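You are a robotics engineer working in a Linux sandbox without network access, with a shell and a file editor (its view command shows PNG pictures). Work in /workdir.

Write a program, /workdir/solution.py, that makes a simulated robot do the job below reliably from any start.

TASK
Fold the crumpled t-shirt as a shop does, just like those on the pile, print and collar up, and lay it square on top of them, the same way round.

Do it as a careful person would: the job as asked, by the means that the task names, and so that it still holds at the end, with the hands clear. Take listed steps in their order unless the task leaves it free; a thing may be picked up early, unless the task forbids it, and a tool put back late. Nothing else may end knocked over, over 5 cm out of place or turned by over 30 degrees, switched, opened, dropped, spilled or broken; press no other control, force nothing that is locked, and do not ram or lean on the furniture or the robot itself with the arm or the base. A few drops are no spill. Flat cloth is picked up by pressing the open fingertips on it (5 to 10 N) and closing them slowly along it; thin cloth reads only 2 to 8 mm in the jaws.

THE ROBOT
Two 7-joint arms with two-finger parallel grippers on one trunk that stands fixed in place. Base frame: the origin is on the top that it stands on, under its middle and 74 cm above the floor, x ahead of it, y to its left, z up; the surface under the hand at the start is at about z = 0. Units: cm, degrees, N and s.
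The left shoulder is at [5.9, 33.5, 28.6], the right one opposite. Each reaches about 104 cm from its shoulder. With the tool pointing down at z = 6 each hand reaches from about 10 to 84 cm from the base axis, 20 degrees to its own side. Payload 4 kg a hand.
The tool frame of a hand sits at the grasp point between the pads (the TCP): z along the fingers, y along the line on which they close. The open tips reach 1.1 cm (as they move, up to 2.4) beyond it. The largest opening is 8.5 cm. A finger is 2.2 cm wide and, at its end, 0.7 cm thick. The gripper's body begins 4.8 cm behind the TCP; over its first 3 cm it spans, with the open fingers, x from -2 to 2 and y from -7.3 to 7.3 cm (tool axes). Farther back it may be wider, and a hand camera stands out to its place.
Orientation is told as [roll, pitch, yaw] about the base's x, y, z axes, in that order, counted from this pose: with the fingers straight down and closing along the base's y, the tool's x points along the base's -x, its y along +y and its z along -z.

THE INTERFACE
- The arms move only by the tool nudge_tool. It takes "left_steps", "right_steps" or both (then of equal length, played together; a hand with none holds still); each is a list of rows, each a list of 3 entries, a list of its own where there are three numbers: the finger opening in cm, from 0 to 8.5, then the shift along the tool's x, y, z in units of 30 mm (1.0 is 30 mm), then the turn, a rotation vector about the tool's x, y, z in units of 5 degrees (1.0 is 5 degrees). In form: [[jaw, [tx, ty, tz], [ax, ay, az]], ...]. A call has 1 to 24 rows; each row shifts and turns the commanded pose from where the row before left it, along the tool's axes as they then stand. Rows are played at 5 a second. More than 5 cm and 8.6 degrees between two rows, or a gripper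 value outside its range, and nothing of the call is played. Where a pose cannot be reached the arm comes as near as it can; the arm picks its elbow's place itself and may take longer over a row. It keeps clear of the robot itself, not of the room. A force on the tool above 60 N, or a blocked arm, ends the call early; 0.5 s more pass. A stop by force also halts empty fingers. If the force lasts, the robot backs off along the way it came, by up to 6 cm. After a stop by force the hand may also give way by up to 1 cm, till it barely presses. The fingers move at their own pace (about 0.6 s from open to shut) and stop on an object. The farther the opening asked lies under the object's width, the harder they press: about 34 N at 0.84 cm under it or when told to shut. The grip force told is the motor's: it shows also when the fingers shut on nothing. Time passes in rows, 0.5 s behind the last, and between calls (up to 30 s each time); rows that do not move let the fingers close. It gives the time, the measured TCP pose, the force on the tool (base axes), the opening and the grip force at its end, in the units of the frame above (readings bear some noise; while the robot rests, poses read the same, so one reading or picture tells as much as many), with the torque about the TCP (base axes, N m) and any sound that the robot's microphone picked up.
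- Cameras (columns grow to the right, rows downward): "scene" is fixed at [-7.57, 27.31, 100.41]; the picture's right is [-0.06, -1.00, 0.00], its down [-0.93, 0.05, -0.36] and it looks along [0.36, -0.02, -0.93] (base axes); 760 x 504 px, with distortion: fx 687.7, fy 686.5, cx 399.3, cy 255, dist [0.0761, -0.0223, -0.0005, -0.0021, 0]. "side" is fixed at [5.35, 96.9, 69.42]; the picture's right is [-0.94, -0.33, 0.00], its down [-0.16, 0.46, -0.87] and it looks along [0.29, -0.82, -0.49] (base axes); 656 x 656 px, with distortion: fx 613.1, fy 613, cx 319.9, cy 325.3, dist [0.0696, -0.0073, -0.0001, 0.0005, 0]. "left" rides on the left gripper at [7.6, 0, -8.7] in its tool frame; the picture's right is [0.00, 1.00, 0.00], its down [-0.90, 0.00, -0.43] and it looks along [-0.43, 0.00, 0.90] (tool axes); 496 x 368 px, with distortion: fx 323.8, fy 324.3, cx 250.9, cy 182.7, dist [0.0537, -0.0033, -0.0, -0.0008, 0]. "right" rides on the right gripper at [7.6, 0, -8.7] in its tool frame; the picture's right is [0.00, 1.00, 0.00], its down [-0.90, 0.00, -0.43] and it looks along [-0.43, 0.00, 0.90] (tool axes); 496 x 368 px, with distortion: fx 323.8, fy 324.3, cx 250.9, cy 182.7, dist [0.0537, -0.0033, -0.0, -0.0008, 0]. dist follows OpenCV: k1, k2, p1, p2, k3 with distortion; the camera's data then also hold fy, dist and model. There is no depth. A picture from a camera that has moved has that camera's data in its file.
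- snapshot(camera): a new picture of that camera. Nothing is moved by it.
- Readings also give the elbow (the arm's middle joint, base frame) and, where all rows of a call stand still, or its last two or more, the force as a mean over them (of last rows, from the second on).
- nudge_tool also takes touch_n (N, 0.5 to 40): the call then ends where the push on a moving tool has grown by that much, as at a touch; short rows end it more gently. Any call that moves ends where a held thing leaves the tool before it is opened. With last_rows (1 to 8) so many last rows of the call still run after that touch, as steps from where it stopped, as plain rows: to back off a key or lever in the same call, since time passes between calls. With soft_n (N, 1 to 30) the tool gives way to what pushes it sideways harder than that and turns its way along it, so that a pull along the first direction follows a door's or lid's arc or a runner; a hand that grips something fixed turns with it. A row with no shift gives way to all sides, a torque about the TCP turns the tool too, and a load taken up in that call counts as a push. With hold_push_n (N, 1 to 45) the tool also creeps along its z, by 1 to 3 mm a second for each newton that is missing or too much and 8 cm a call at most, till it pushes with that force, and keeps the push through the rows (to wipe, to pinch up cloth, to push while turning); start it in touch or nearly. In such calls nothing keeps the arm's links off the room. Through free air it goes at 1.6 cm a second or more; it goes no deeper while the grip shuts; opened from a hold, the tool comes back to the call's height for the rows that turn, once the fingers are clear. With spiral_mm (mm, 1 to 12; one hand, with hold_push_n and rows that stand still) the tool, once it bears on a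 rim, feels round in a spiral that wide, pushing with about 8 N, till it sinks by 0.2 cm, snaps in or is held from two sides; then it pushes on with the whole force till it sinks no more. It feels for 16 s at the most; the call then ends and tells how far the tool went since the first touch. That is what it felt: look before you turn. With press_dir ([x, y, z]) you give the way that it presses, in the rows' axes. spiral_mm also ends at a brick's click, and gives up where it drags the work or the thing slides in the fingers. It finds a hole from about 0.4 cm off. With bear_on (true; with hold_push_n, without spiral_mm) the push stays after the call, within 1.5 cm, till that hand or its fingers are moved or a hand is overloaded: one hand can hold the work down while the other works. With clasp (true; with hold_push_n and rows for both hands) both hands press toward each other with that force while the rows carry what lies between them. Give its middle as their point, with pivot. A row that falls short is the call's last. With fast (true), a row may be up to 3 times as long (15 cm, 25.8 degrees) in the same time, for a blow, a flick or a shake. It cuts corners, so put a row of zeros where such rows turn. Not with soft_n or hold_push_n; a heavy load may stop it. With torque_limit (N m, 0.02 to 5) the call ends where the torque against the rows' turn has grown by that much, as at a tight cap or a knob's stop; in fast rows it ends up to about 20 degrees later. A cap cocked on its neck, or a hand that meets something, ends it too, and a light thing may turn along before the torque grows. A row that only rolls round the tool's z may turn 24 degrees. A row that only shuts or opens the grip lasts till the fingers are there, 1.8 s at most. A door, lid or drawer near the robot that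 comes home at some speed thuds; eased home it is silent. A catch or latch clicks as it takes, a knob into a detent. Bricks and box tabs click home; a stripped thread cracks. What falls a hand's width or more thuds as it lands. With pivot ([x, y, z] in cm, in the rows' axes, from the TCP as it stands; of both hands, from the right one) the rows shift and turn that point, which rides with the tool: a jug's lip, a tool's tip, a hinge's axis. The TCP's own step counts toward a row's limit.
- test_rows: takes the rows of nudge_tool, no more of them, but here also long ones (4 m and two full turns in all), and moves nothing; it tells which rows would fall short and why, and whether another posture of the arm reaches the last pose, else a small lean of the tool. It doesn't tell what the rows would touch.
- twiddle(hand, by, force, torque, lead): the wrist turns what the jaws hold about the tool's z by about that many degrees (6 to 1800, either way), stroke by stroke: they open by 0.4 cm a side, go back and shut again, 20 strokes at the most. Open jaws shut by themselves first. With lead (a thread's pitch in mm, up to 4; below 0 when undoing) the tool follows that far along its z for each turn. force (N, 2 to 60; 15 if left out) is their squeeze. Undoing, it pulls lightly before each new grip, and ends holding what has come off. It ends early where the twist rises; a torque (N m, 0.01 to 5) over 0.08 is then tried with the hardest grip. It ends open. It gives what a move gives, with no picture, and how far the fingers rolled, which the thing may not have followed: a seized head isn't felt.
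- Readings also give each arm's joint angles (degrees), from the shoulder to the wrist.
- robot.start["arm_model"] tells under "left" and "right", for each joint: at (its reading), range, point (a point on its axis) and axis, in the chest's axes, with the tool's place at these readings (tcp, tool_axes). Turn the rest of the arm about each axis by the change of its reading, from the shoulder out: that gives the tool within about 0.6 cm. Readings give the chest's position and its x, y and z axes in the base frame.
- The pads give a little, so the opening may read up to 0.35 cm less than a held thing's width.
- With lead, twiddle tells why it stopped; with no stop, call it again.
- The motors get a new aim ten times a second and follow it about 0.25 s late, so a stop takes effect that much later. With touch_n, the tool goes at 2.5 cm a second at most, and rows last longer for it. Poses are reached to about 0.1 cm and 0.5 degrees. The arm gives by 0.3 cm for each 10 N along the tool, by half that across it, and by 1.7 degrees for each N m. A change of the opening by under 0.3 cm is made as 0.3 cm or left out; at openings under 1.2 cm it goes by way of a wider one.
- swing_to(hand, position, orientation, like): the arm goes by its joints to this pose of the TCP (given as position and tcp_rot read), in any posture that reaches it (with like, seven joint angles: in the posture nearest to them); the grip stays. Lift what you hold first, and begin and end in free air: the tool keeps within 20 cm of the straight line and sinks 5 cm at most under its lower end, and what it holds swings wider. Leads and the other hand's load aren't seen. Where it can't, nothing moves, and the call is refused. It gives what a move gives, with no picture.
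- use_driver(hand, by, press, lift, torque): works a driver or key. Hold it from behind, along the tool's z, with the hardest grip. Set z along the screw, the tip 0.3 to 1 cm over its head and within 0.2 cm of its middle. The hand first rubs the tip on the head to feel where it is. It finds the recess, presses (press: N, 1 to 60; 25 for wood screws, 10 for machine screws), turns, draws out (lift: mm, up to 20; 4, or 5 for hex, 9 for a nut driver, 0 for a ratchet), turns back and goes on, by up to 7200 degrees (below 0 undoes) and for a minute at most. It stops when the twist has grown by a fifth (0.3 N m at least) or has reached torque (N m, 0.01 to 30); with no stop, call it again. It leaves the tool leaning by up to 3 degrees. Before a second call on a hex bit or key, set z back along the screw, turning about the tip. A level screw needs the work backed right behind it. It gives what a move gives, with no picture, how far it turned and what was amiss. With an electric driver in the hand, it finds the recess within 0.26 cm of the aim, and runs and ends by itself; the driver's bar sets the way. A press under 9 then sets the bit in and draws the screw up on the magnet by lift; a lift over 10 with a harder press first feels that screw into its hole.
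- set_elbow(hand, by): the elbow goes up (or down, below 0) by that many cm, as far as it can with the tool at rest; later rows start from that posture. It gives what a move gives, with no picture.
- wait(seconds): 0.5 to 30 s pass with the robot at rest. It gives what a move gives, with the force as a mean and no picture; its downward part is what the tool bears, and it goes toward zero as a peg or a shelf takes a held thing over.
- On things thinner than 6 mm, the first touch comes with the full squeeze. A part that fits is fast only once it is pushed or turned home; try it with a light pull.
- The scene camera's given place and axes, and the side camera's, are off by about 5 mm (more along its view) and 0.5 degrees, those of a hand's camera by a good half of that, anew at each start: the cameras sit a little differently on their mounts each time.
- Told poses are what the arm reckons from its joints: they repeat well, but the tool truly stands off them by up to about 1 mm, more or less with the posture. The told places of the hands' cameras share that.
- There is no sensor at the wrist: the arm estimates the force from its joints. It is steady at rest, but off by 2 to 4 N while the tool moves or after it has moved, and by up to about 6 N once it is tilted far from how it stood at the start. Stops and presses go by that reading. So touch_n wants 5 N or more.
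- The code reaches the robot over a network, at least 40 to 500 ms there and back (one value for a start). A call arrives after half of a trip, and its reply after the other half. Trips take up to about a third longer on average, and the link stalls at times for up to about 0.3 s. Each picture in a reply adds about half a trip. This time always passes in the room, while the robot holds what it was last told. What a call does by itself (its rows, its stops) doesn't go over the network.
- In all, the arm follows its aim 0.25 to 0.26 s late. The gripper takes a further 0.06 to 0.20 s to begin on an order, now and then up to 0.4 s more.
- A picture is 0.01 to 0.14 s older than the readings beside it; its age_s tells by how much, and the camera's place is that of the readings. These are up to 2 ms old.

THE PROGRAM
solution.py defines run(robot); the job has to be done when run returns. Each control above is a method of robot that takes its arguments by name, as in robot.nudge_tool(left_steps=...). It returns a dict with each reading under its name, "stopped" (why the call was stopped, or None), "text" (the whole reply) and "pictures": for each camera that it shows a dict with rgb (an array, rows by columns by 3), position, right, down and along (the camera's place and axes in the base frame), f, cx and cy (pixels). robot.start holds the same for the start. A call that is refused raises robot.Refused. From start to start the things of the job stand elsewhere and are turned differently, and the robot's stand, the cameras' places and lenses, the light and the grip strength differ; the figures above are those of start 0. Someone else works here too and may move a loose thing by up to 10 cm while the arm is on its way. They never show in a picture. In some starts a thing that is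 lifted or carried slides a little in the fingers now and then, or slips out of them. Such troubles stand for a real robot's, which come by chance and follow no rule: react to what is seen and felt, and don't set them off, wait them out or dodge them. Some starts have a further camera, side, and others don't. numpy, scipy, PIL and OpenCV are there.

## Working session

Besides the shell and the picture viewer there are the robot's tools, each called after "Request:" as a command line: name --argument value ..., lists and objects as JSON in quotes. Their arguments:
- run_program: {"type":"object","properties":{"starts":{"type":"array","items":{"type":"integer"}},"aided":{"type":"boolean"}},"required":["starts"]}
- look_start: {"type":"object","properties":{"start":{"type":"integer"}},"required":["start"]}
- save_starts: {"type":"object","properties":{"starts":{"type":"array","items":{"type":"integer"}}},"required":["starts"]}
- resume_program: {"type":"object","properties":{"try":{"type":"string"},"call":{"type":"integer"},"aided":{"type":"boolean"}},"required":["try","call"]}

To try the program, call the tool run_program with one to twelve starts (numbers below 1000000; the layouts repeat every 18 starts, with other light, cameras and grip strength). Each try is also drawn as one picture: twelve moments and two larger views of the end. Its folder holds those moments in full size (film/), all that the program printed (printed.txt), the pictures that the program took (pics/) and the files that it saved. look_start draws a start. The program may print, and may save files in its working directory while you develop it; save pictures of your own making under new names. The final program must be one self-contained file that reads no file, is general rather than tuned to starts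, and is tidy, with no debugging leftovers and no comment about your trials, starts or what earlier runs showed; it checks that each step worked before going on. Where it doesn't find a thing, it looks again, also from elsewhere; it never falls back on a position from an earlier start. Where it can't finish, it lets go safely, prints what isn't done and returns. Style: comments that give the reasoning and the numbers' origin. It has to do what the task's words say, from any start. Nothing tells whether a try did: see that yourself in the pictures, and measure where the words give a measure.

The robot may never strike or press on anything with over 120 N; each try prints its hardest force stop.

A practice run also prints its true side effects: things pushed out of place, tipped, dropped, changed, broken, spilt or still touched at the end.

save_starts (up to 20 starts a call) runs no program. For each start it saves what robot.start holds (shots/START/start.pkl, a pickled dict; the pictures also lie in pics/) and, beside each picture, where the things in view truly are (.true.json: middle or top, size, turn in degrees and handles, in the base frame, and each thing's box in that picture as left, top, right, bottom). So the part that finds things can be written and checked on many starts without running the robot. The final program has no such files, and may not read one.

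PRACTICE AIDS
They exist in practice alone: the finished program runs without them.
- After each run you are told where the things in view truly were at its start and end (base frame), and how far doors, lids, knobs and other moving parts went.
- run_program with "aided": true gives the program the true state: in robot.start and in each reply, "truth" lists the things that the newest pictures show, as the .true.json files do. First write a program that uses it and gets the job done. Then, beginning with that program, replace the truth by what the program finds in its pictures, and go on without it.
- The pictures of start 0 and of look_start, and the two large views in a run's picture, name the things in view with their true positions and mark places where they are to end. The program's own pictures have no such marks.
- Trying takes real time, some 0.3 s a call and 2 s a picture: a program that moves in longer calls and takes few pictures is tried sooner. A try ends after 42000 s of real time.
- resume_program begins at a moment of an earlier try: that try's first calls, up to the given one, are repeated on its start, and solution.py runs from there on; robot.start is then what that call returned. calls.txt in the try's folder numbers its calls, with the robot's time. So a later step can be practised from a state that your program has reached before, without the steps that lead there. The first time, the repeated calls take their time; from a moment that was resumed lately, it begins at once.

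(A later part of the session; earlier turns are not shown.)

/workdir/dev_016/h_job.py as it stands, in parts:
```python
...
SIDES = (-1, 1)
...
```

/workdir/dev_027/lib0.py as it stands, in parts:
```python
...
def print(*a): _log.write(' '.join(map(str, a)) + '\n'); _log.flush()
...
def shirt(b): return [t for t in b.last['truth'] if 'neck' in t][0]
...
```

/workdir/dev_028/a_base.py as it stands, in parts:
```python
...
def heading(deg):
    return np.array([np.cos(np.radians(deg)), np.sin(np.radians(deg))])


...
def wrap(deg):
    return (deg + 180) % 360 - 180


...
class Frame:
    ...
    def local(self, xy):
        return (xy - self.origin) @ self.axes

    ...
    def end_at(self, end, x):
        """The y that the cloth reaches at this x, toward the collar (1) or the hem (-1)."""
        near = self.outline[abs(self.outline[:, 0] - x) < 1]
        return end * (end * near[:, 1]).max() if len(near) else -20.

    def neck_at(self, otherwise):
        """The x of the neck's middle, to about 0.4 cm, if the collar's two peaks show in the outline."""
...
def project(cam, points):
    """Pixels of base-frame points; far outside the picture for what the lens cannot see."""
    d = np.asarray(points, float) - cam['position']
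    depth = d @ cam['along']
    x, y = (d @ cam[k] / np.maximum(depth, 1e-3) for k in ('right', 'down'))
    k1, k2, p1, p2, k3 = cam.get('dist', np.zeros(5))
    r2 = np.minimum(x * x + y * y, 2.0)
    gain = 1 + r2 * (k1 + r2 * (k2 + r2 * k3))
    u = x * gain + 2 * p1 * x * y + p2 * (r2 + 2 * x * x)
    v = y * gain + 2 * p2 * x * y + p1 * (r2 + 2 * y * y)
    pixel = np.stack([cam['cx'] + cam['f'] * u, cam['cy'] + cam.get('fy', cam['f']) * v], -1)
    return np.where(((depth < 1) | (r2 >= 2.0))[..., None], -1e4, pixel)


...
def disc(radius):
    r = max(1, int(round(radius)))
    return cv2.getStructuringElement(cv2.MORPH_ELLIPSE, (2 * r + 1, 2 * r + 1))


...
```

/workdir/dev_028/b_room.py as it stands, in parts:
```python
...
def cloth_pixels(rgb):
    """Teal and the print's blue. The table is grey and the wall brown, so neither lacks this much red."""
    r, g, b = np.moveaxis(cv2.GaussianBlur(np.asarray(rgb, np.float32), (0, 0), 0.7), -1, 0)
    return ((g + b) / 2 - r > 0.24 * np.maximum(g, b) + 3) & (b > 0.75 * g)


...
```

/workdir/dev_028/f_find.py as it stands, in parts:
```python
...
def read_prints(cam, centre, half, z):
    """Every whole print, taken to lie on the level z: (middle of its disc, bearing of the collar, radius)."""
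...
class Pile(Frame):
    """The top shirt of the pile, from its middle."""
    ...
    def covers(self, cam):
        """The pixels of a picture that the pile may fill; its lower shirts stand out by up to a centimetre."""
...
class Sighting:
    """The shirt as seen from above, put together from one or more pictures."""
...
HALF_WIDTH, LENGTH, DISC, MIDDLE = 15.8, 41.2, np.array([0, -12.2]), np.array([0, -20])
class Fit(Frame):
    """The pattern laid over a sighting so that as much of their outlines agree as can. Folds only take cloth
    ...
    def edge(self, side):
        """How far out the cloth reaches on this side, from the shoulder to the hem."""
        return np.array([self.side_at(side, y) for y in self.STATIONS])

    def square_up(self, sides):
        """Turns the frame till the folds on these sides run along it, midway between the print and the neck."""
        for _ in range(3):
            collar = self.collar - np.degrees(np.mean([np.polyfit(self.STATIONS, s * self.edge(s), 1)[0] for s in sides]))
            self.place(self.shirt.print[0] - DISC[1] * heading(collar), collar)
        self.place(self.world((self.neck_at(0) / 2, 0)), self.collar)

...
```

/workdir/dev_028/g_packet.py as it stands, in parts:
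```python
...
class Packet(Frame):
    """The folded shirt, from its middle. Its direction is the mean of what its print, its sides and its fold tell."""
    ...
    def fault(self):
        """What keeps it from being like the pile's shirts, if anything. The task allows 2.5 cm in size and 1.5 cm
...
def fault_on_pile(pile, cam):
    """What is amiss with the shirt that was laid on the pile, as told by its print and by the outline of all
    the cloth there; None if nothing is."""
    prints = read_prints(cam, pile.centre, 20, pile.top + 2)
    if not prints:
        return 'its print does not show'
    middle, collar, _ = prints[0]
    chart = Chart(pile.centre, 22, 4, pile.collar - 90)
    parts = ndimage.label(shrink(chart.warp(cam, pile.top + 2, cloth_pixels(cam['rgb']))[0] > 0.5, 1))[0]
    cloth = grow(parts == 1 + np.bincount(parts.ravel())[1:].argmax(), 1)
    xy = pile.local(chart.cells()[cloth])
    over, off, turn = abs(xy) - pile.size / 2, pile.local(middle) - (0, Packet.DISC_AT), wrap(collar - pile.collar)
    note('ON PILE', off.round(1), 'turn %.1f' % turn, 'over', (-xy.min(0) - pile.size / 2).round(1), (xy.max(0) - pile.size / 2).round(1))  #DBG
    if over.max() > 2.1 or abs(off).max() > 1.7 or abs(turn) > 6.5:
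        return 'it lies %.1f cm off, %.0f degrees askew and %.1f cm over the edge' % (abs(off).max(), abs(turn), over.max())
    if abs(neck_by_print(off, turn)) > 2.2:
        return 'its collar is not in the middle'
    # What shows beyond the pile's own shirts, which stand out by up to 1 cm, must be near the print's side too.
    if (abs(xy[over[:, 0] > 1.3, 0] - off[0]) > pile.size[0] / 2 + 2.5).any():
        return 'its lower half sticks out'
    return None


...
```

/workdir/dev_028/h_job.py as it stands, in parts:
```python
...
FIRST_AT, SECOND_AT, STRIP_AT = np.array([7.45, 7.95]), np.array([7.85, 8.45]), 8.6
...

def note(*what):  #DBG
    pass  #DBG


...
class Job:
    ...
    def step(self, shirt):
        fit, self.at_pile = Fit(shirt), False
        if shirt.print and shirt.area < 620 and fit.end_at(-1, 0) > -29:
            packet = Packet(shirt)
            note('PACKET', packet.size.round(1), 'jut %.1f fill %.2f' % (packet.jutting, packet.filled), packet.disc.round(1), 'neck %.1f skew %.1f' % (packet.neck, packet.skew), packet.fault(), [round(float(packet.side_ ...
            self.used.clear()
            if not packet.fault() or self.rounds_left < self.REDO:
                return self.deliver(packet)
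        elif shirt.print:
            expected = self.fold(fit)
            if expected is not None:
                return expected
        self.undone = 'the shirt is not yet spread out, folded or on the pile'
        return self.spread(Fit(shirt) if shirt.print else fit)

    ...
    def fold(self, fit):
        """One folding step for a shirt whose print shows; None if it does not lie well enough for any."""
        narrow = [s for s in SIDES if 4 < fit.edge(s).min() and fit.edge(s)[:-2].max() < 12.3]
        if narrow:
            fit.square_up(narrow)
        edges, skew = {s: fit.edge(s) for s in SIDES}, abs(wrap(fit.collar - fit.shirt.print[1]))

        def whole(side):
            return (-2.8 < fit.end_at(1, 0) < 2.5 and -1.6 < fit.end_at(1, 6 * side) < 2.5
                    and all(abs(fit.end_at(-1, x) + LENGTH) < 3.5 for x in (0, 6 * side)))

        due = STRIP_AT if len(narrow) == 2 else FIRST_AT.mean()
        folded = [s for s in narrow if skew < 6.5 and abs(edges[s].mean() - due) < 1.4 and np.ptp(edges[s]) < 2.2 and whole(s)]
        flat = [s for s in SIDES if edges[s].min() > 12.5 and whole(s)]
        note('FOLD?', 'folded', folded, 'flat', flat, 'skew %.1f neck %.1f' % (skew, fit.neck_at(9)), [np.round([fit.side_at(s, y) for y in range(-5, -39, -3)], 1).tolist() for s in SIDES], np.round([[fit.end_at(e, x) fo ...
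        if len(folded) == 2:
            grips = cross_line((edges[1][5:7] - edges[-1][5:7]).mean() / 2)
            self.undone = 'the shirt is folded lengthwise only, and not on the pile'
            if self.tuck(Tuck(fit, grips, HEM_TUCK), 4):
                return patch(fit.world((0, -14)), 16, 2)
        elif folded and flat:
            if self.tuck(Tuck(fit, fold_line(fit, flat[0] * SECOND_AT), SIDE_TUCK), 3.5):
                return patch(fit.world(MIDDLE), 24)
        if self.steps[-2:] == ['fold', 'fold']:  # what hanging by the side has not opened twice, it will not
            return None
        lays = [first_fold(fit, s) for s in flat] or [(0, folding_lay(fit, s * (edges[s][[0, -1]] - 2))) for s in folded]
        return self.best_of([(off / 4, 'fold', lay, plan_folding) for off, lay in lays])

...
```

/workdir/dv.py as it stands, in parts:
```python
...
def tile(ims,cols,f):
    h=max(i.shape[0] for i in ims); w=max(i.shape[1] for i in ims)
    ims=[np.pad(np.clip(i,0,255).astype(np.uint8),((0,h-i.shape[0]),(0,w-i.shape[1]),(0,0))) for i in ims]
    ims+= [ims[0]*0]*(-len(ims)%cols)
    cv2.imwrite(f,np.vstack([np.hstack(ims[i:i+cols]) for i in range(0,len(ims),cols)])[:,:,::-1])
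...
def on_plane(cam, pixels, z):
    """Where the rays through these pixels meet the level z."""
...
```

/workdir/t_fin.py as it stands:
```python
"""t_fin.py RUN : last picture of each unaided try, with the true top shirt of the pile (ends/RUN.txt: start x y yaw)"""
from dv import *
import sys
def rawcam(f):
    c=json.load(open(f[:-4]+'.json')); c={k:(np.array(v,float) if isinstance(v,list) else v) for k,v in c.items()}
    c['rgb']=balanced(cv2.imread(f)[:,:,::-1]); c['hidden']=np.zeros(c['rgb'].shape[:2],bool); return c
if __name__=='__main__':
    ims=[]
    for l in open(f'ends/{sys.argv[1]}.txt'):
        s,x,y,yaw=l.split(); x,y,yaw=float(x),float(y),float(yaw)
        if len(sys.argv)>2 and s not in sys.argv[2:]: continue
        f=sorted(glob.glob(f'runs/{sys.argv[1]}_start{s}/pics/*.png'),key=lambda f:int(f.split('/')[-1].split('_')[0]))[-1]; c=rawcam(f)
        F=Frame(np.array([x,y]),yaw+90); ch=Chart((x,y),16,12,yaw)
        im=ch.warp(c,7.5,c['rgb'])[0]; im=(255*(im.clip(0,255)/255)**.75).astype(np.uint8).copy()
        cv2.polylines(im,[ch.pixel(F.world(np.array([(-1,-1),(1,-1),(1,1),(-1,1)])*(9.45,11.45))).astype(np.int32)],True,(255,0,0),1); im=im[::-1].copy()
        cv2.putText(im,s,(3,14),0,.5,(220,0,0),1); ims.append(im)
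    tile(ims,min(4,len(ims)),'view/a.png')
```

View /workdir/view/a.png

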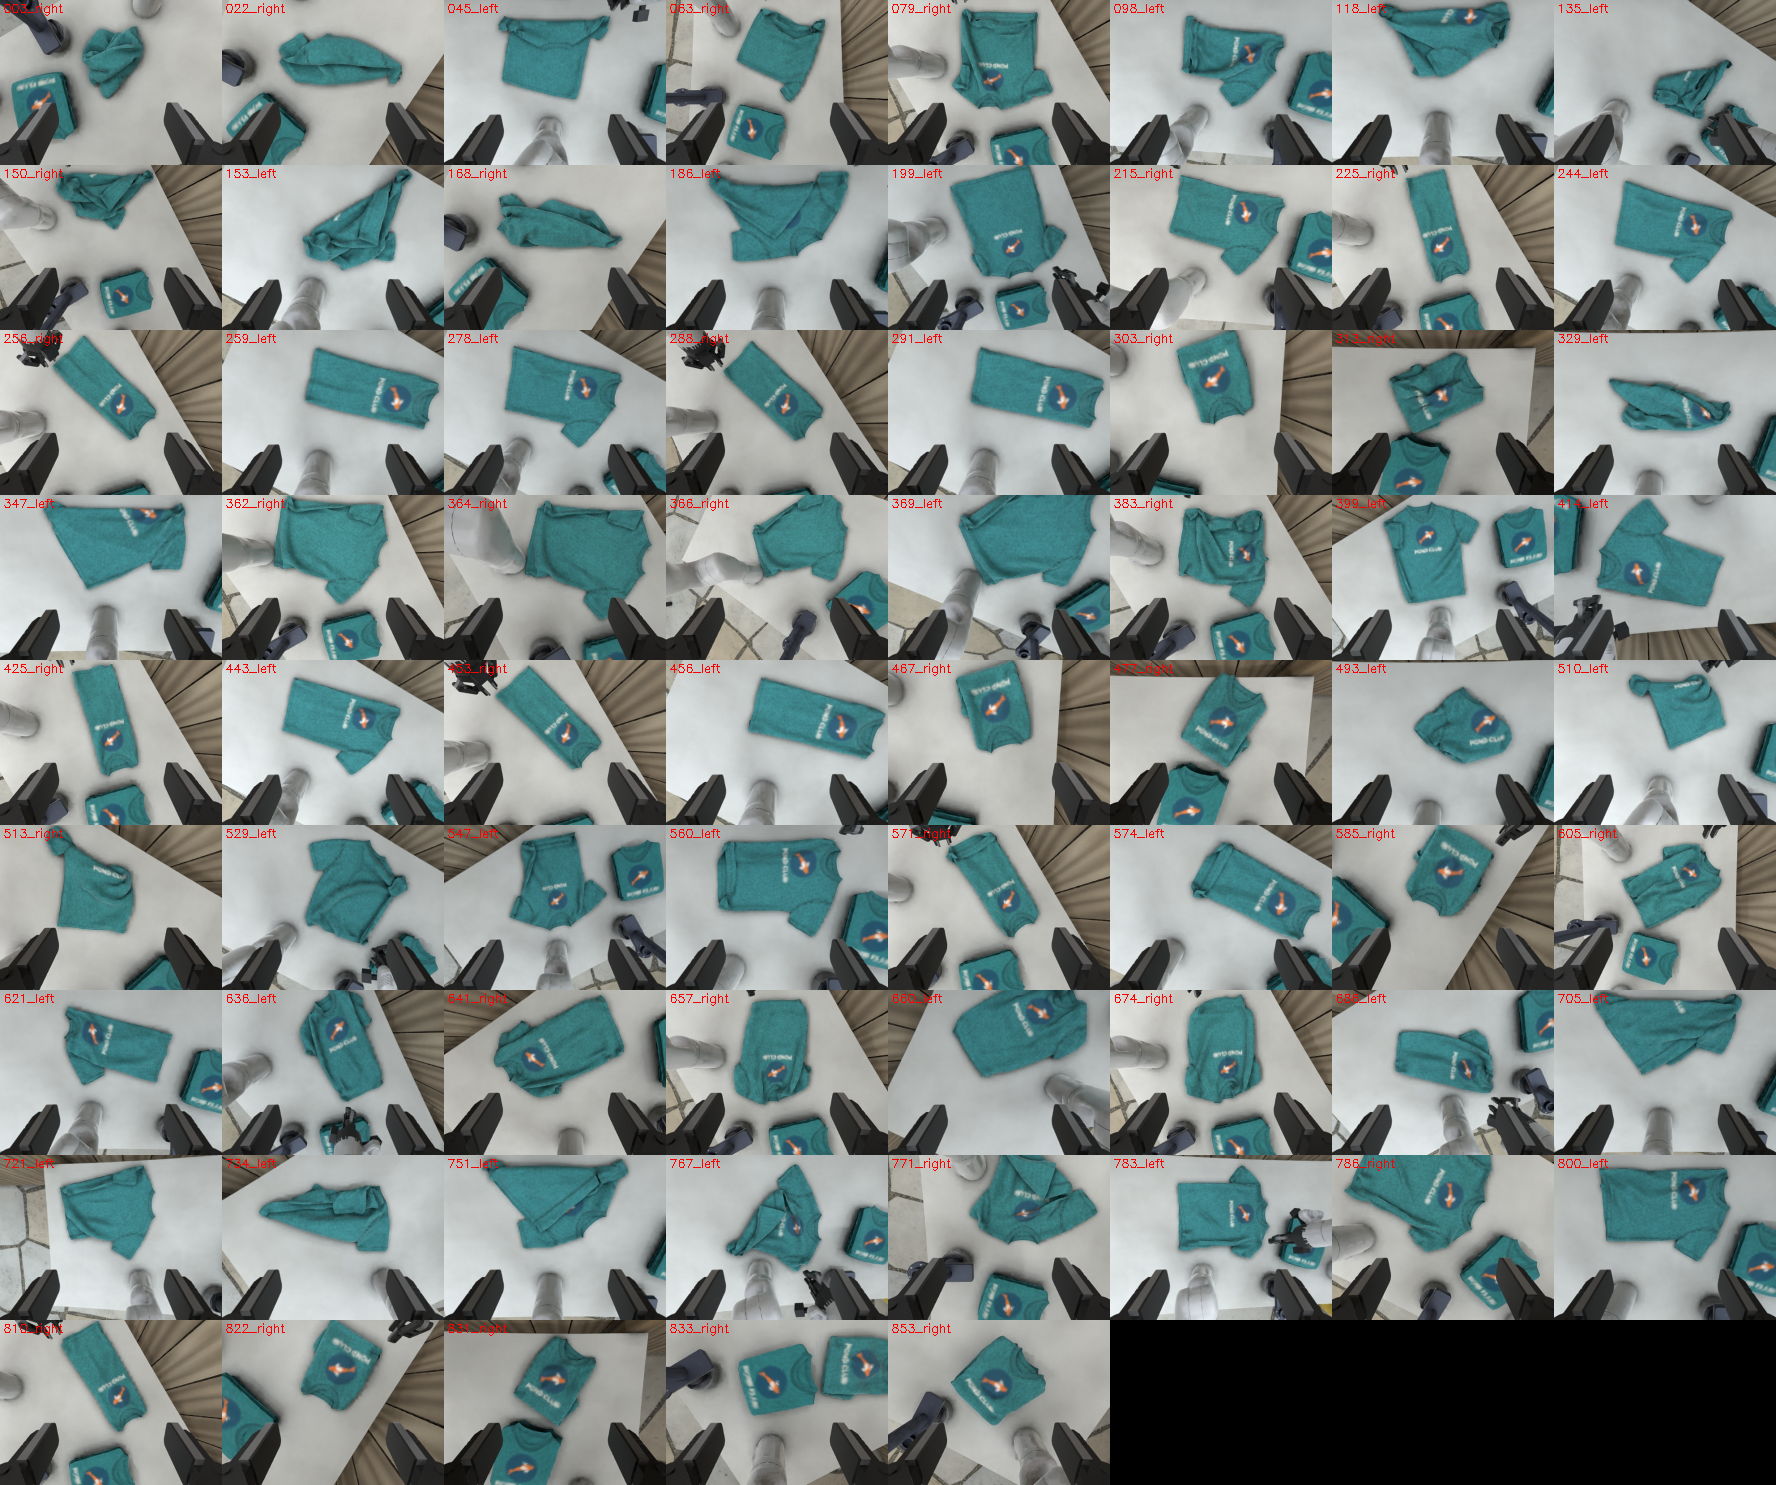

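```bash
cd /workdir && cat > t_log.py <<'EOF'
"""t_log.py RUN [starts]: the program's checks, redone on the pictures of unaided tries"""
from t_fin import *
import types
def pics(run,s): return sorted(glob.glob(f'runs/{run}_start{s}/pics/*.png'),key=lambda f:int(f.split('/')[-1].split('_')[0]))[4:]
def sight(f,pile):
    c=rawcam(f); room=types.SimpleNamespace(corners=np.array([(-90,-120),(120,-120),(120,120),(-90,120.)]),pile=pile)
    teal=cloth_pixels(c['rgb'])&~pile.covers(c); v,u=np.nonzero(teal)
    if len(u)<300: return None,c
    near=np.median(on_plane(c,np.c_[u,v][::20],1),0)
    return Sighting(room,[c],near,2 if c['position'][2]<50 else .8),c
def piles(run):
    P={}
    for l in open(f'ends/{run}.txt'):
        s,x,y,yaw=l.split(); P[s]=Pile(np.array([float(x),float(y)])-2.25*heading(float(yaw)+90),float(yaw)+90,6.2)
    return P
if __name__=='__main__':
  for s,pile in piles(sys.argv[1]).items():
    if len(sys.argv)>2 and s not in sys.argv[2:]: continue
    print('==',s)
    for f in pics(sys.argv[1],s):
        name=f.split('/')[-1][:-4]; shirt,c=sight(f,pile)
        P=read_prints(c,pile.centre,8,8.2)
        if P and P[0][2]<5.1 and (shirt is None or shirt.area<200):
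            print(name,'   ONPILE',pile.local(P[0][0]).round(1),'turn %.1f'%wrap(P[0][1]-pile.collar),fault_on_pile(pile,c)); continue
        if shirt is None or not shirt.area or not shirt.print or shirt.area>1150: continue
        fit=Fit(shirt); cut='CUT' if len(shirt.cut_off)>=24 else ''
        if shirt.area<620 and fit.end_at(-1,0)>-29:
            p=Packet(shirt); print(name,'  PACKET',p.size.round(1),'jut %.1f fill %.2f'%(p.jutting,p.filled),p.disc.round(1),'neck %.1f skew %.1f'%(p.neck,p.skew),p.fault(),cut,pile.local(p.origin).round(0)); continue
        narrow=[k for k in SIDES if 4<fit.edge(k).min() and fit.edge(k)[:-2].max()<12.3]
        if not narrow: continue
        fit.square_up(narrow); E={k:fit.edge(k) for k in SIDES}; skew=abs(wrap(fit.collar-shirt.print[1]))
        whole=lambda k:(-2.8<fit.end_at(1,0)<2.5 and -1.6<fit.end_at(1,6*k)<2.5 and all(abs(fit.end_at(-1,x)+LENGTH)<3.5 for x in (0,6*k)))
        due=STRIP_AT if len(narrow)==2 else FIRST_AT.mean()
        print(name,'STRIP' if len(narrow)==2 else 'half',[f"{k}: {E[k].mean():.1f} ptp {np.ptp(E[k]):.1f} {'' if whole(k) else 'NOTWHOLE'}" for k in narrow],'skew %.1f neck %.1f'%(skew,fit.neck_at(9)),'ok' if all(skew<6.5 and abs(E[k].mean()-due)<1.4 and np.ptp(E[k])<2.2 and whole(k) for k in narrow) else 'REJ',cut)
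EOF
sed -i 's/^def note(\*what):  #DBG/def note(*what):  #DBG/' dev/h_job.py; time OMP_NUM_THREADS=1 python3 t_log.py 028 > /tmp/log028.txt 2>&1; cat /tmp/log028.txt
```

```text
== 108
098_left half ['-1: 8.3 ptp 2.4 '] skew 0.1 neck -0.1 REJ 
215_right half ['-1: 7.6 ptp 0.7 '] skew 2.3 neck -0.3 ok 
225_right STRIP ['-1: 8.7 ptp 0.4 ', '1: 7.2 ptp 0.5 '] skew 1.3 neck -0.4 REJ 
244_left half ['-1: 7.7 ptp 0.6 '] skew 2.3 neck -0.6 ok 
256_right STRIP ['-1: 9.0 ptp 0.7 ', '1: 8.6 ptp 0.6 '] skew 0.4 neck -0.1 ok 
259_left STRIP ['-1: 9.0 ptp 0.7 ', '1: 8.6 ptp 0.5 '] skew 4.8 neck -0.3 ok 
278_left half ['-1: 8.0 ptp 0.5 '] skew 3.2 neck -0.6 ok 
288_right STRIP ['-1: 9.2 ptp 0.6 ', '1: 8.7 ptp 0.6 '] skew 0.8 neck -0.2 ok 
291_left STRIP ['-1: 9.3 ptp 0.6 ', '1: 8.5 ptp 0.5 '] skew 3.6 neck -0.3 ok 
303_right   PACKET [18.6 24.7] jut 0.8 fill 0.96 [ 0.7 -0.8] neck 0.7 skew 0.3 None  [-45.   4.]
414_left half ['-1: 7.9 ptp 0.4 '] skew 5.5 neck -0.2 ok 
425_right STRIP ['-1: 9.0 ptp 0.4 ', '1: 7.6 ptp 0.6 '] skew 1.2 neck 0.1 ok 
443_left half ['-1: 7.8 ptp 0.3 '] skew 4.1 neck -0.3 ok 
453_right STRIP ['-1: 9.0 ptp 0.5 ', '1: 8.5 ptp 0.6 '] skew 3.5 neck 0.1 ok 
456_left STRIP ['-1: 9.0 ptp 0.4 ', '1: 8.5 ptp 0.4 '] skew 7.7 neck 0.1 REJ 
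467_right   PACKET [18.8 24.2] jut 1.0 fill 0.96 [ 0.  -0.8] neck 0.4 skew -1.0 None  [-46.   5.]
477_right   PACKET [18.7 24.8] jut 1.3 fill 0.95 [-0.3 -0.8] neck 0.2 skew -3.2 it measures 18.7 by 24.8 cm  [ 2. 28.]
493_left   PACKET [24.5 25.4] jut 2.5 fill 0.84 [ 8.1 -1.1] neck -3.0 skew -19.2 it measures 24.5 by 25.4 cm  [-38.   4.]
560_left half ['-1: 8.8 ptp 0.5 '] skew 3.8 neck 0.6 ok 
571_right STRIP ['-1: 9.4 ptp 1.1 ', '1: 8.9 ptp 1.1 '] skew 3.1 neck 0.6 ok 
574_left half ['-1: 9.0 ptp 0.2 '] skew 1.9 neck 0.4 ok 
585_right   PACKET [19.9 24.6] jut 1.4 fill 0.93 [-0.5 -0.6] neck 0.6 skew -1.5 it measures 19.9 by 24.6 cm CUT [-33.   9.]
621_left half ['1: 7.0 ptp 0.4 '] skew 0.4 neck 0.4 ok 
686_left half ['1: 8.7 ptp 0.2 '] skew 8.9 neck 9.0 REJ 
800_left half ['-1: 6.9 ptp 0.5 '] skew 1.0 neck 0.3 ok 
810_right STRIP ['-1: 8.6 ptp 0.9 ', '1: 8.2 ptp 0.9 '] skew 3.9 neck 0.6 ok 
822_right   PACKET [17.8 23.1] jut 1.2 fill 0.96 [-0.6 -0.3] neck 0.9 skew -3.3 None  [-33.  10.]
831_right   PACKET [17.5 23.1] jut 1.5 fill 0.97 [-0.8 -0.1] neck 0.9 skew -3.3 None  [ 1. 27.]
833_right   PACKET [16.  21.5] jut 2.0 fill 1.00 [-1.7  1.5] neck -3.2 skew 7.1 it measures 16.0 by 21.5 cm CUT [ 1. 25.]
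853_right    ONPILE [-0.9 -1.4] turn -5.0 None
== 109
116_left half ['1: 7.5 ptp 0.5 '] skew 2.1 neck 0.6 ok 
129_right STRIP ['-1: 7.9 ptp 0.4 ', '1: 8.5 ptp 0.6 '] skew 6.4 neck 0.4 ok 
305_right half ['1: 7.9 ptp 0.3 '] skew 0.3 neck -0.1 ok 
318_left STRIP ['-1: 8.4 ptp 0.8 ', '1: 8.5 ptp 0.8 '] skew 1.5 neck -0.1 ok 
321_right STRIP ['-1: 8.5 ptp 0.9 ', '1: 8.4 ptp 1.0 '] skew 1.0 neck -0.1 ok 
331_left   PACKET [17.6 23.2] jut 1.4 fill 0.94 [-0.4 -1. ] neck -0.1 skew 0.3 None  [-34.   2.]
341_right   PACKET [17.7 23.5] jut 1.6 fill 0.94 [-0.3 -0.5] neck -0.3 skew 0.4 it is not square  [-0. 28.]
390_right half ['-1: 7.9 ptp 0.3 '] skew 4.0 neck -0.1 ok 
401_left STRIP ['-1: 9.2 ptp 0.7 ', '1: 8.6 ptp 0.5 '] skew 3.2 neck -0.1 ok 
412_right   PACKET [19.2 23.4] jut 0.8 fill 0.95 [ 0.4 -1.4] neck 0.4 skew 0.4 None  [-38.   7.]
417_left   PACKET [19.3 23.1] jut 0.7 fill 0.95 [ 1.  -0.7] neck 0.1 skew -2.4 None  [-38.   7.]
427_right   PACKET [19.3 24.1] jut 0.9 fill 0.94 [ 0.7 -1.1] neck 0.4 skew 1.5 None  [-1. 27.]
== 110
091_right half ['-1: 8.6 ptp 0.2 '] skew 2.1 neck -0.1 ok 
105_right STRIP ['-1: 9.5 ptp 0.6 ', '1: 8.9 ptp 0.5 '] skew 3.3 neck 0.4 ok 
122_right half ['-1: 8.1 ptp 0.3 '] skew 1.3 neck 0.1 ok 
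137_right STRIP ['-1: 8.9 ptp 0.5 ', '1: 8.0 ptp 0.4 '] skew 2.9 neck 0.1 ok 
140_left STRIP ['-1: 9.0 ptp 0.4 ', '1: 7.9 ptp 0.5 '] skew 2.9 neck 0.2 ok 
156_left   PACKET [19.  22.7] jut 1.0 fill 0.95 [-0.1 -1.4] neck 0.8 skew 2.1 None  [-47.  11.]
166_right   PACKET [19.2 22.9] jut 0.7 fill 0.95 [ 0.  -1.3] neck 0.9 skew -0.1 None  [-1. 28.]
168_right   PACKET [14.6 23.1] jut 4.4 fill 0.93 [ 2.  -0.4] neck 5.7 skew -17.9 it measures 14.6 by 23.1 cm CUT [-3. 28.]
256_right half ['1: 7.8 ptp 0.2 '] skew 3.3 neck 0.1 ok 
258_right half ['1: 8.0 ptp 0.2 '] skew 0.8 neck 9.0 ok CUT
269_left STRIP ['-1: 8.2 ptp 0.4 ', '1: 8.7 ptp 0.3 '] skew 1.0 neck 0.2 ok 
281_left   PACKET [18.1 24.5] jut 1.2 fill 0.94 [-0.5 -1.2] neck -0.6 skew 1.1 None  [-65.  22.]
291_right   PACKET [18.3 24.8] jut 1.2 fill 0.93 [-0.4 -0.7] neck -0.2 skew -1.0 it measures 18.3 by 24.8 cm  [-2. 27.]
304_right   PACKET [21.7 23.5] jut 3.9 fill 0.88 [ 5.6 -2.6] neck 10.2 skew -22.4 it measures 21.7 by 23.5 cm  [-11.  22.]
399_left half ['-1: 7.6 ptp 0.5 '] skew 2.2 neck 9.0 ok 
411_right STRIP ['-1: 8.5 ptp 0.5 ', '1: 7.9 ptp 0.6 '] skew 3.1 neck 9.0 ok 
424_right   PACKET [17.2 23.8] jut 0.6 fill 0.96 [ 0.2 -1.2] neck 0.9 skew 0.7 None  [-44.  21.]
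434_right   PACKET [16.7 24.1] jut 0.9 fill 0.97 [ 0.2 -1. ] neck 0.7 skew -2.5 it measures 16.7 by 24.1 cm  [-2. 26.]
446_right   PACKET [21.  25.9] jut 3.1 fill 0.85 [ 8.  -1.6] neck 12.8 skew -23.4 it measures 21.0 by 25.9 cm  [-12.  23.]
499_left   PACKET [25.9 19.7] jut 13.6 fill 1.09 [ 6.3 -2.4] neck 8.4 skew -10.0 it measures 25.9 by 19.7 cm  [-36.  18.]
597_right half ['-1: 8.8 ptp 0.3 '] skew 1.1 neck -0.1 ok 
610_right STRIP ['-1: 9.3 ptp 0.7 ', '1: 8.6 ptp 0.8 '] skew 1.3 neck -0.1 ok 
624_left half ['-1: 8.0 ptp 0.2 '] skew 1.0 neck -0.1 ok 
636_left STRIP ['-1: 9.2 ptp 0.5 ', '1: 8.3 ptp 0.7 '] skew 1.7 neck 0.1 ok 
648_left   PACKET [19.9 23.9] jut 0.7 fill 0.94 [-0.7 -0.9] neck 0.3 skew 0.6 it measures 19.9 by 23.9 cm  [-36.  11.]
677_left half ['1: 8.7 ptp 0.7 '] skew 1.8 neck 0.1 ok 
688_right STRIP ['-1: 8.0 ptp 0.4 ', '1: 10.1 ptp 0.8 '] skew 3.5 neck -0.1 REJ 
704_left half ['-1: 7.0 ptp 0.4 '] skew 3.7 neck -0.4 ok 
715_left STRIP ['-1: 8.1 ptp 0.7 ', '1: 8.6 ptp 0.8 '] skew 0.2 neck -0.4 ok 
726_right   PACKET [17.4 23.9] jut 0.9 fill 0.97 [ 0.3 -0.6] neck 0.1 skew 2.6 None  [-58.  12.]
730_left   PACKET [17.2 23.2] jut 0.9 fill 0.96 [ 0.4 -0. ] neck -0.1 skew 1.5 None  [-57.  12.]
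739_right   PACKET [17.3 23.9] jut 0.9 fill 0.96 [ 0.4 -0.6] neck 0.2 skew 2.0 None  [-1. 28.]
== 111
122_right half ['1: 7.6 ptp 0.3 '] skew 1.7 neck -0.1 ok 
135_left STRIP ['-1: 7.8 ptp 0.5 ', '1: 8.7 ptp 0.5 '] skew 0.6 neck -0.1 ok 
148_right   PACKET [18.  23.1] jut 0.9 fill 0.96 [-0.8 -1.6] neck -0.9 skew 0.6 None  [-44.  29.]
159_right   PACKET [18.  23.7] jut 0.9 fill 0.95 [-1.  -1.2] neck -1.4 skew 1.9 None  [-1. 28.]
161_right   PACKET [17. 23.] jut 1.4 fill 0.92 [-0.8  0.4] neck 0.1 skew -4.3 None CUT [-1. 27.]
175_left    ONPILE [-0.9 -1.5] turn 6.0 None
== 112
119_right half ['1: 6.7 ptp 0.8 '] skew 3.4 neck 9.0 ok 
132_left STRIP ['-1: 9.4 ptp 0.3 ', '1: 7.6 ptp 0.7 '] skew 3.1 neck 9.0 ok 
144_right   PACKET [18.3 23.8] jut 0.4 fill 0.94 [ 0.5 -0.9] neck 0.7 skew -1.3 None  [-58.   2.]
157_right   PACKET [18.2 24.2] jut 0.5 fill 0.94 [ 0.4 -0.8] neck 0.5 skew -0.8 None  [ 1. 28.]
173_right    ONPILE [-0. -1.] turn 3.0 None
== 113
285_left half ['-1: 7.1 ptp 2.5 '] skew 1.3 neck -0.1 REJ 
297_left half ['1: 6.8 ptp 2.9 NOTWHOLE'] skew 2.7 neck 0.6 REJ 
385_left half ['1: 6.5 ptp 0.4 '] skew 1.4 neck -0.9 ok 
398_left STRIP ['-1: 8.4 ptp 0.4 ', '1: 7.4 ptp 0.6 '] skew 2.9 neck -0.9 ok 
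410_left   PACKET [17.3 21.7] jut 0.5 fill 0.93 [ 1.6 -0.8] neck -0.2 skew 1.7 None  [-42.  -3.]
422_right   PACKET [17.1 22.4] jut 0.6 fill 0.95 [ 1.3 -0.5] neck -0.6 skew 2.7 None  [ 4. 27.]
424_right   PACKET [16.4 22.7] jut 0.5 fill 0.87 [1.4 0.4] neck 0.1 skew 7.2 it measures 16.4 by 22.7 cm CUT [ 4. 27.]
== 114
085_right half ['-1: 6.8 ptp 0.7 '] skew 0.4 neck -0.1 ok 
087_right half ['-1: 6.3 ptp 1.3 NOTWHOLE'] skew 3.0 neck 9.0 REJ CUT
103_right STRIP ['-1: 7.7 ptp 0.5 ', '1: 8.8 ptp 0.6 '] skew 0.6 neck 0.1 ok 
117_left   PACKET [17.  23.7] jut 0.7 fill 0.96 [-0.8 -0.5] neck -0.3 skew 1.2 None  [-36.  23.]
120_right   PACKET [17.2 23.1] jut 0.8 fill 0.96 [-1.   0.5] neck -0.3 skew -1.5 None  [-36.  22.]
130_right   PACKET [16.8 23.9] jut 0.7 fill 0.96 [-0.7 -0.3] neck -0.4 skew -0.1 None  [ 1. 26.]
400_right half ['1: 6.3 ptp 0.7 '] skew 0.2 neck 0.2 REJ 
414_left half ['-1: 7.6 ptp 0.3 '] skew 3.2 neck -0.3 ok 
424_left STRIP ['-1: 8.5 ptp 0.7 ', '1: 8.5 ptp 0.6 '] skew 0.9 neck -0.4 ok 
435_left   PACKET [17.8 23.1] jut 0.5 fill 0.96 [ 0.1 -1. ] neck 0.1 skew -2.1 None  [-37.  19.]
445_left   PACKET [17.7 23.4] jut 0.4 fill 0.95 [ 0.3 -0.9] neck 0.1 skew -1.4 None  [-6. 27.]
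447_left   PACKET [14.  23.1] jut 3.5 fill 0.90 [-0.9  0.2] neck -1.9 skew 4.7 it measures 14.0 by 23.1 cm  [-4. 27.]
== 115
111_left half ['-1: 7.0 ptp 2.7 '] skew 3.7 neck -0.4 REJ 
130_left half ['1: 7.3 ptp 0.4 '] skew 0.7 neck 0.4 ok 
143_right STRIP ['-1: 8.1 ptp 0.4 ', '1: 8.3 ptp 0.6 '] skew 1.9 neck -0.1 ok 
157_left   PACKET [18.2 23.1] jut 1.5 fill 0.95 [-0.4 -1.1] neck -0.3 skew -1.3 it is not square  [-32. -18.]
169_right   PACKET [18.1 23.4] jut 1.6 fill 0.94 [-0.3 -0.9] neck -0.6 skew -1.5 it is not square  [ 1. 27.]
559_right half ['1: 7.4 ptp 0.2 '] skew 3.2 neck -0.2 ok 
571_right STRIP ['-1: 8.3 ptp 0.4 ', '1: 8.2 ptp 0.4 '] skew 1.2 neck 0.1 ok 
581_left   PACKET [17.2 23.4] jut 0.3 fill 0.94 [-0.1 -1.3] neck -0.0 skew -0.2 None  [-48. -21.]
591_right   PACKET [17.  23.4] jut 0.3 fill 0.95 [ 0.1 -1.2] neck 0.0 skew 0.3 None  [-7. 27.]
599_right   PACKET [17.1 23.8] jut 0.3 fill 0.94 [-0.1 -1.2] neck 0.1 skew -1.0 None  [ 3. 28.]
601_right   PACKET [16.6 21.7] jut 0.7 fill 0.95 [-0.3  0.7] neck -0.5 skew 1.0 it measures 16.6 by 21.7 cm CUT [ 3. 26.]
613_right    ONPILE [ 0.7 -2.1] turn -10.0 None
== 116
187_right half ['-1: 7.3 ptp 0.2 '] skew 0.5 neck -0.3 ok 
202_left STRIP ['-1: 8.4 ptp 0.7 ', '1: 8.2 ptp 1.0 '] skew 1.0 neck -0.1 ok 
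213_right   PACKET [17.9 23.8] jut 1.4 fill 0.95 [-0.2 -0.8] neck 0.4 skew -0.8 None  [-24.  21.]
222_left   PACKET [17.4 24.2] jut 1.5 fill 0.96 [ 0.1 -0.2] neck 0.3 skew -3.6 it is not square  [-3. 26.]
358_right half ['-1: 7.5 ptp 0.5 '] skew 3.6 neck -0.3 ok 
369_right STRIP ['-1: 8.8 ptp 0.4 ', '1: 8.3 ptp 0.3 '] skew 1.5 neck -0.1 ok 
380_right   PACKET [18.5 23.5] jut 1.0 fill 0.94 [ 0.1 -1.4] neck 0.4 skew -0.4 None  [-23.  20.]
383_left   PACKET [18.3 22.7] jut 1.1 fill 0.95 [ 0.4 -0.2] neck 0.3 skew -2.5 None  [-24.  19.]
392_left   PACKET [18.1 23.6] jut 1.2 fill 0.95 [ 0.1 -1. ] neck 0.1 skew -3.0 None  [-4. 26.]
394_right   PACKET [17.6 22.5] jut 1.3 fill 0.93 [-0.4  0.6] neck -0.6 skew 1.1 None CUT [-4. 25.]
431_right   PACKET [17.8 17.9] jut 14.7 fill 1.63 [1.7 3.2] neck 2.2 skew -2.2 it measures 17.8 by 17.9 cm  [-5. 25.]
559_right half ['1: 8.5 ptp 0.3 '] skew 2.2 neck -0.1 ok 
570_left STRIP ['-1: 7.1 ptp 0.5 ', '1: 9.9 ptp 0.5 '] skew 1.6 neck -0.4 REJ 
728_left half ['1: 6.5 ptp 5.5 NOTWHOLE'] skew 10.0 neck 9.0 REJ 
853_right half ['-1: 7.4 ptp 0.4 '] skew 3.0 neck 0.1 ok 
865_left STRIP ['-1: 8.6 ptp 0.3 ', '1: 9.2 ptp 0.6 '] skew 5.9 neck 0.1 ok 
876_left   PACKET [18.5 23.4] jut 0.7 fill 0.93 [-0.  -1.2] neck -0.6 skew -4.5 None  [-24.  21.]
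879_right   PACKET [18.6 23. ] jut 0.5 fill 0.94 [-0.5 -0.5] neck -0.2 skew -1.5 None  [-23.  20.]
888_left   PACKET [18.7 23.9] jut 0.7 fill 0.93 [ 0.2 -1. ] neck -0.6 skew -1.6 None  [-4. 28.]
890_right   PACKET [16.9 23.1] jut 2.2 fill 0.93 [-0.9  0.6] neck -2.8 skew 8.9 it is not square CUT [-3. 27.]
901_right    ONPILE [ 0.3 -1. ] turn -4.0 None
== 117
087_right half ['-1: 8.0 ptp 0.4 '] skew 0.2 neck 0.1 ok 
105_right STRIP ['-1: 8.8 ptp 0.8 ', '1: 7.9 ptp 1.1 '] skew 1.2 neck 0.1 ok 
118_left   PACKET [18.7 22.3] jut 0.9 fill 0.95 [ 1.  -1.1] neck 1.1 skew 2.4 None  [-28.   9.]
129_right   PACKET [19.  23.1] jut 0.9 fill 0.95 [ 1.1 -1.1] neck 1.1 skew -0.1 None  [ 1. 26.]
131_right   PACKET [18.8 22.9] jut 1.1 fill 0.92 [ 0.9 -0. ] neck 0.4 skew 2.3 None CUT [ 1. 26.]
298_right half ['1: 8.3 ptp 0.3 '] skew 4.4 neck -0.1 ok 
309_right STRIP ['-1: 8.2 ptp 0.6 ', '1: 9.4 ptp 0.3 '] skew 1.1 neck -0.4 ok 
321_left   PACKET [18.2 22.2] jut 0.4 fill 0.95 [ 0.1 -1.1] neck -0.8 skew 0.8 None  [-55.  13.]
332_right   PACKET [18.4 22.6] jut 0.3 fill 0.95 [-0.1 -1. ] neck -1.3 skew 2.1 None  [ 0. 26.]
== 118
135_right half ['1: 7.2 ptp 0.3 '] skew 1.2 neck 0.6 ok 
148_left STRIP ['-1: 8.7 ptp 0.4 ', '1: 8.0 ptp 0.2 '] skew 1.4 neck 0.6 ok 
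159_left   PACKET [17.7 24.3] jut 1.4 fill 0.95 [ 0.6 -0.4] neck 0.9 skew -0.5 None  [-8. 35.]
163_right   PACKET [17.6 23.8] jut 1.4 fill 0.96 [1.1 0.4] neck 0.9 skew -2.2 None  [-8. 34.]
172_left   PACKET [17.6 24.4] jut 1.6 fill 0.94 [ 0.4 -0.1] neck 1.3 skew -1.8 it is not square  [ 1. 34.]
174_right   PACKET [14.9 22.1] jut 2.4 fill 1.03 [1.  2.1] neck 1.8 skew -4.1 it measures 14.9 by 22.1 cm CUT [ 0. 32.]
186_right    ONPILE [1.5 4.8] turn -6.0 it lies 5.8 cm off, 5 degrees askew and 5.9 cm over the edge
346_right half ['1: 7.6 ptp 1.0 '] skew 0.5 neck 9.0 ok 
360_right STRIP ['-1: 8.7 ptp 0.7 ', '1: 8.3 ptp 1.1 '] skew 3.6 neck 0.4 ok 
371_left   PACKET [18.3 24. ] jut 0.9 fill 0.94 [ 0.3 -0.9] neck 0.3 skew -0.1 None  [-19.  35.]
380_left   PACKET [18.  24.1] jut 1.0 fill 0.94 [ 0.2 -0.7] neck 0.7 skew -0.4 None  [-0. 33.]
383_right   PACKET [16.4 21.7] jut 1.5 fill 0.98 [0.8 1.4] neck 1.0 skew -0.7 it measures 16.4 by 21.7 cm CUT [-1. 31.]
395_right    ONPILE [0.7 4.2] turn 6.0 it lies 5.2 cm off, 6 degrees askew and 2.7 cm over the edge
452_left half ['1: 10.1 ptp 0.6 NOTWHOLE'] skew 1.3 neck -0.4 REJ 
473_left half ['1: 6.3 ptp 0.7 NOTWHOLE'] skew 8.6 neck 9.0 REJ CUT
510_right half ['-1: 7.8 ptp 0.7 '] skew 0.7 neck -0.8 ok 
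521_right STRIP ['-1: 8.9 ptp 1.0 ', '1: 8.6 ptp 0.9 '] skew 1.4 neck -0.3 ok 
531_left   PACKET [18.5 22.5] jut 1.1 fill 0.93 [ 0.6 -1.1] neck -0.3 skew -1.1 None  [-19.  26.]
540_left   PACKET [18.3 22.9] jut 0.8 fill 0.91 [ 0.1 -1.1] neck 0.6 skew -0.4 None  [ 4. 28.]
543_right   PACKET [17.2 22.7] jut 1.4 fill 0.92 [0.5 0.3] neck 1.4 skew -4.5 None CUT [ 3. 27.]
554_right    ONPILE [ 0.4 -1.4] turn -7.0 None
== 119
080_right half ['-1: 7.5 ptp 2.1 '] skew 1.0 neck -0.3 ok 
096_left STRIP ['-1: 8.5 ptp 1.2 ', '1: 8.1 ptp 0.7 '] skew 1.3 neck -0.1 ok 
109_right   PACKET [18.  23.5] jut 1.1 fill 0.94 [ 0.3 -1.1] neck 0.6 skew 1.8 None  [-29.  29.]
114_left   PACKET [18.  22.8] jut 1.2 fill 0.94 [ 0.6 -0.3] neck 0.3 skew -0.7 None  [-29.  29.]
123_right   PACKET [18.  23.8] jut 1.1 fill 0.94 [ 0.3 -0.8] neck 0.4 skew 1.4 None  [ 2. 27.]
126_right   PACKET [15.4 23.2] jut 2.3 fill 0.97 [1.4 0.7] neck 2.7 skew -6.4 it measures 15.4 by 23.2 cm  [ 1. 26.]
139_right    ONPILE [ 0.3 -1.1] turn -3.0 None
real	1m1.220s
user	0m57.099s
sys	0m5.900s
```

```bash
cd /workdir && cat > t_some.py <<'EOF'
"""t_some.py RUN start:first-last ... : own pictures by their numbers"""
from dv import *
import sys
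ims=[]
for a in sys.argv[2:]:
    s,r=a.split(':'); lo,hi=map(int,r.split('-'))
    for f in sorted(glob.glob(f'runs/{sys.argv[1]}_start{s}/pics/*.png'),key=lambda f:int(f.split('/')[-1].split('_')[0])):
        if lo<=int(f.split('/')[-1].split('_')[0])<=hi:
            im=cv2.resize(cv2.imread(f)[:,:,::-1],(372,276),interpolation=cv2.INTER_AREA).copy(); cv2.putText(im,s+' '+f.split('/')[-1][:-4],(3,14),0,.5,(255,0,0),1); ims.append(im)
tile(ims,min(5,len(ims)),'view/a.png')
EOF
python3 t_some.py 028 110:166-200 116:392-431 117:129-175 118:172-205 118:380-415
```

```text
(no output)
```

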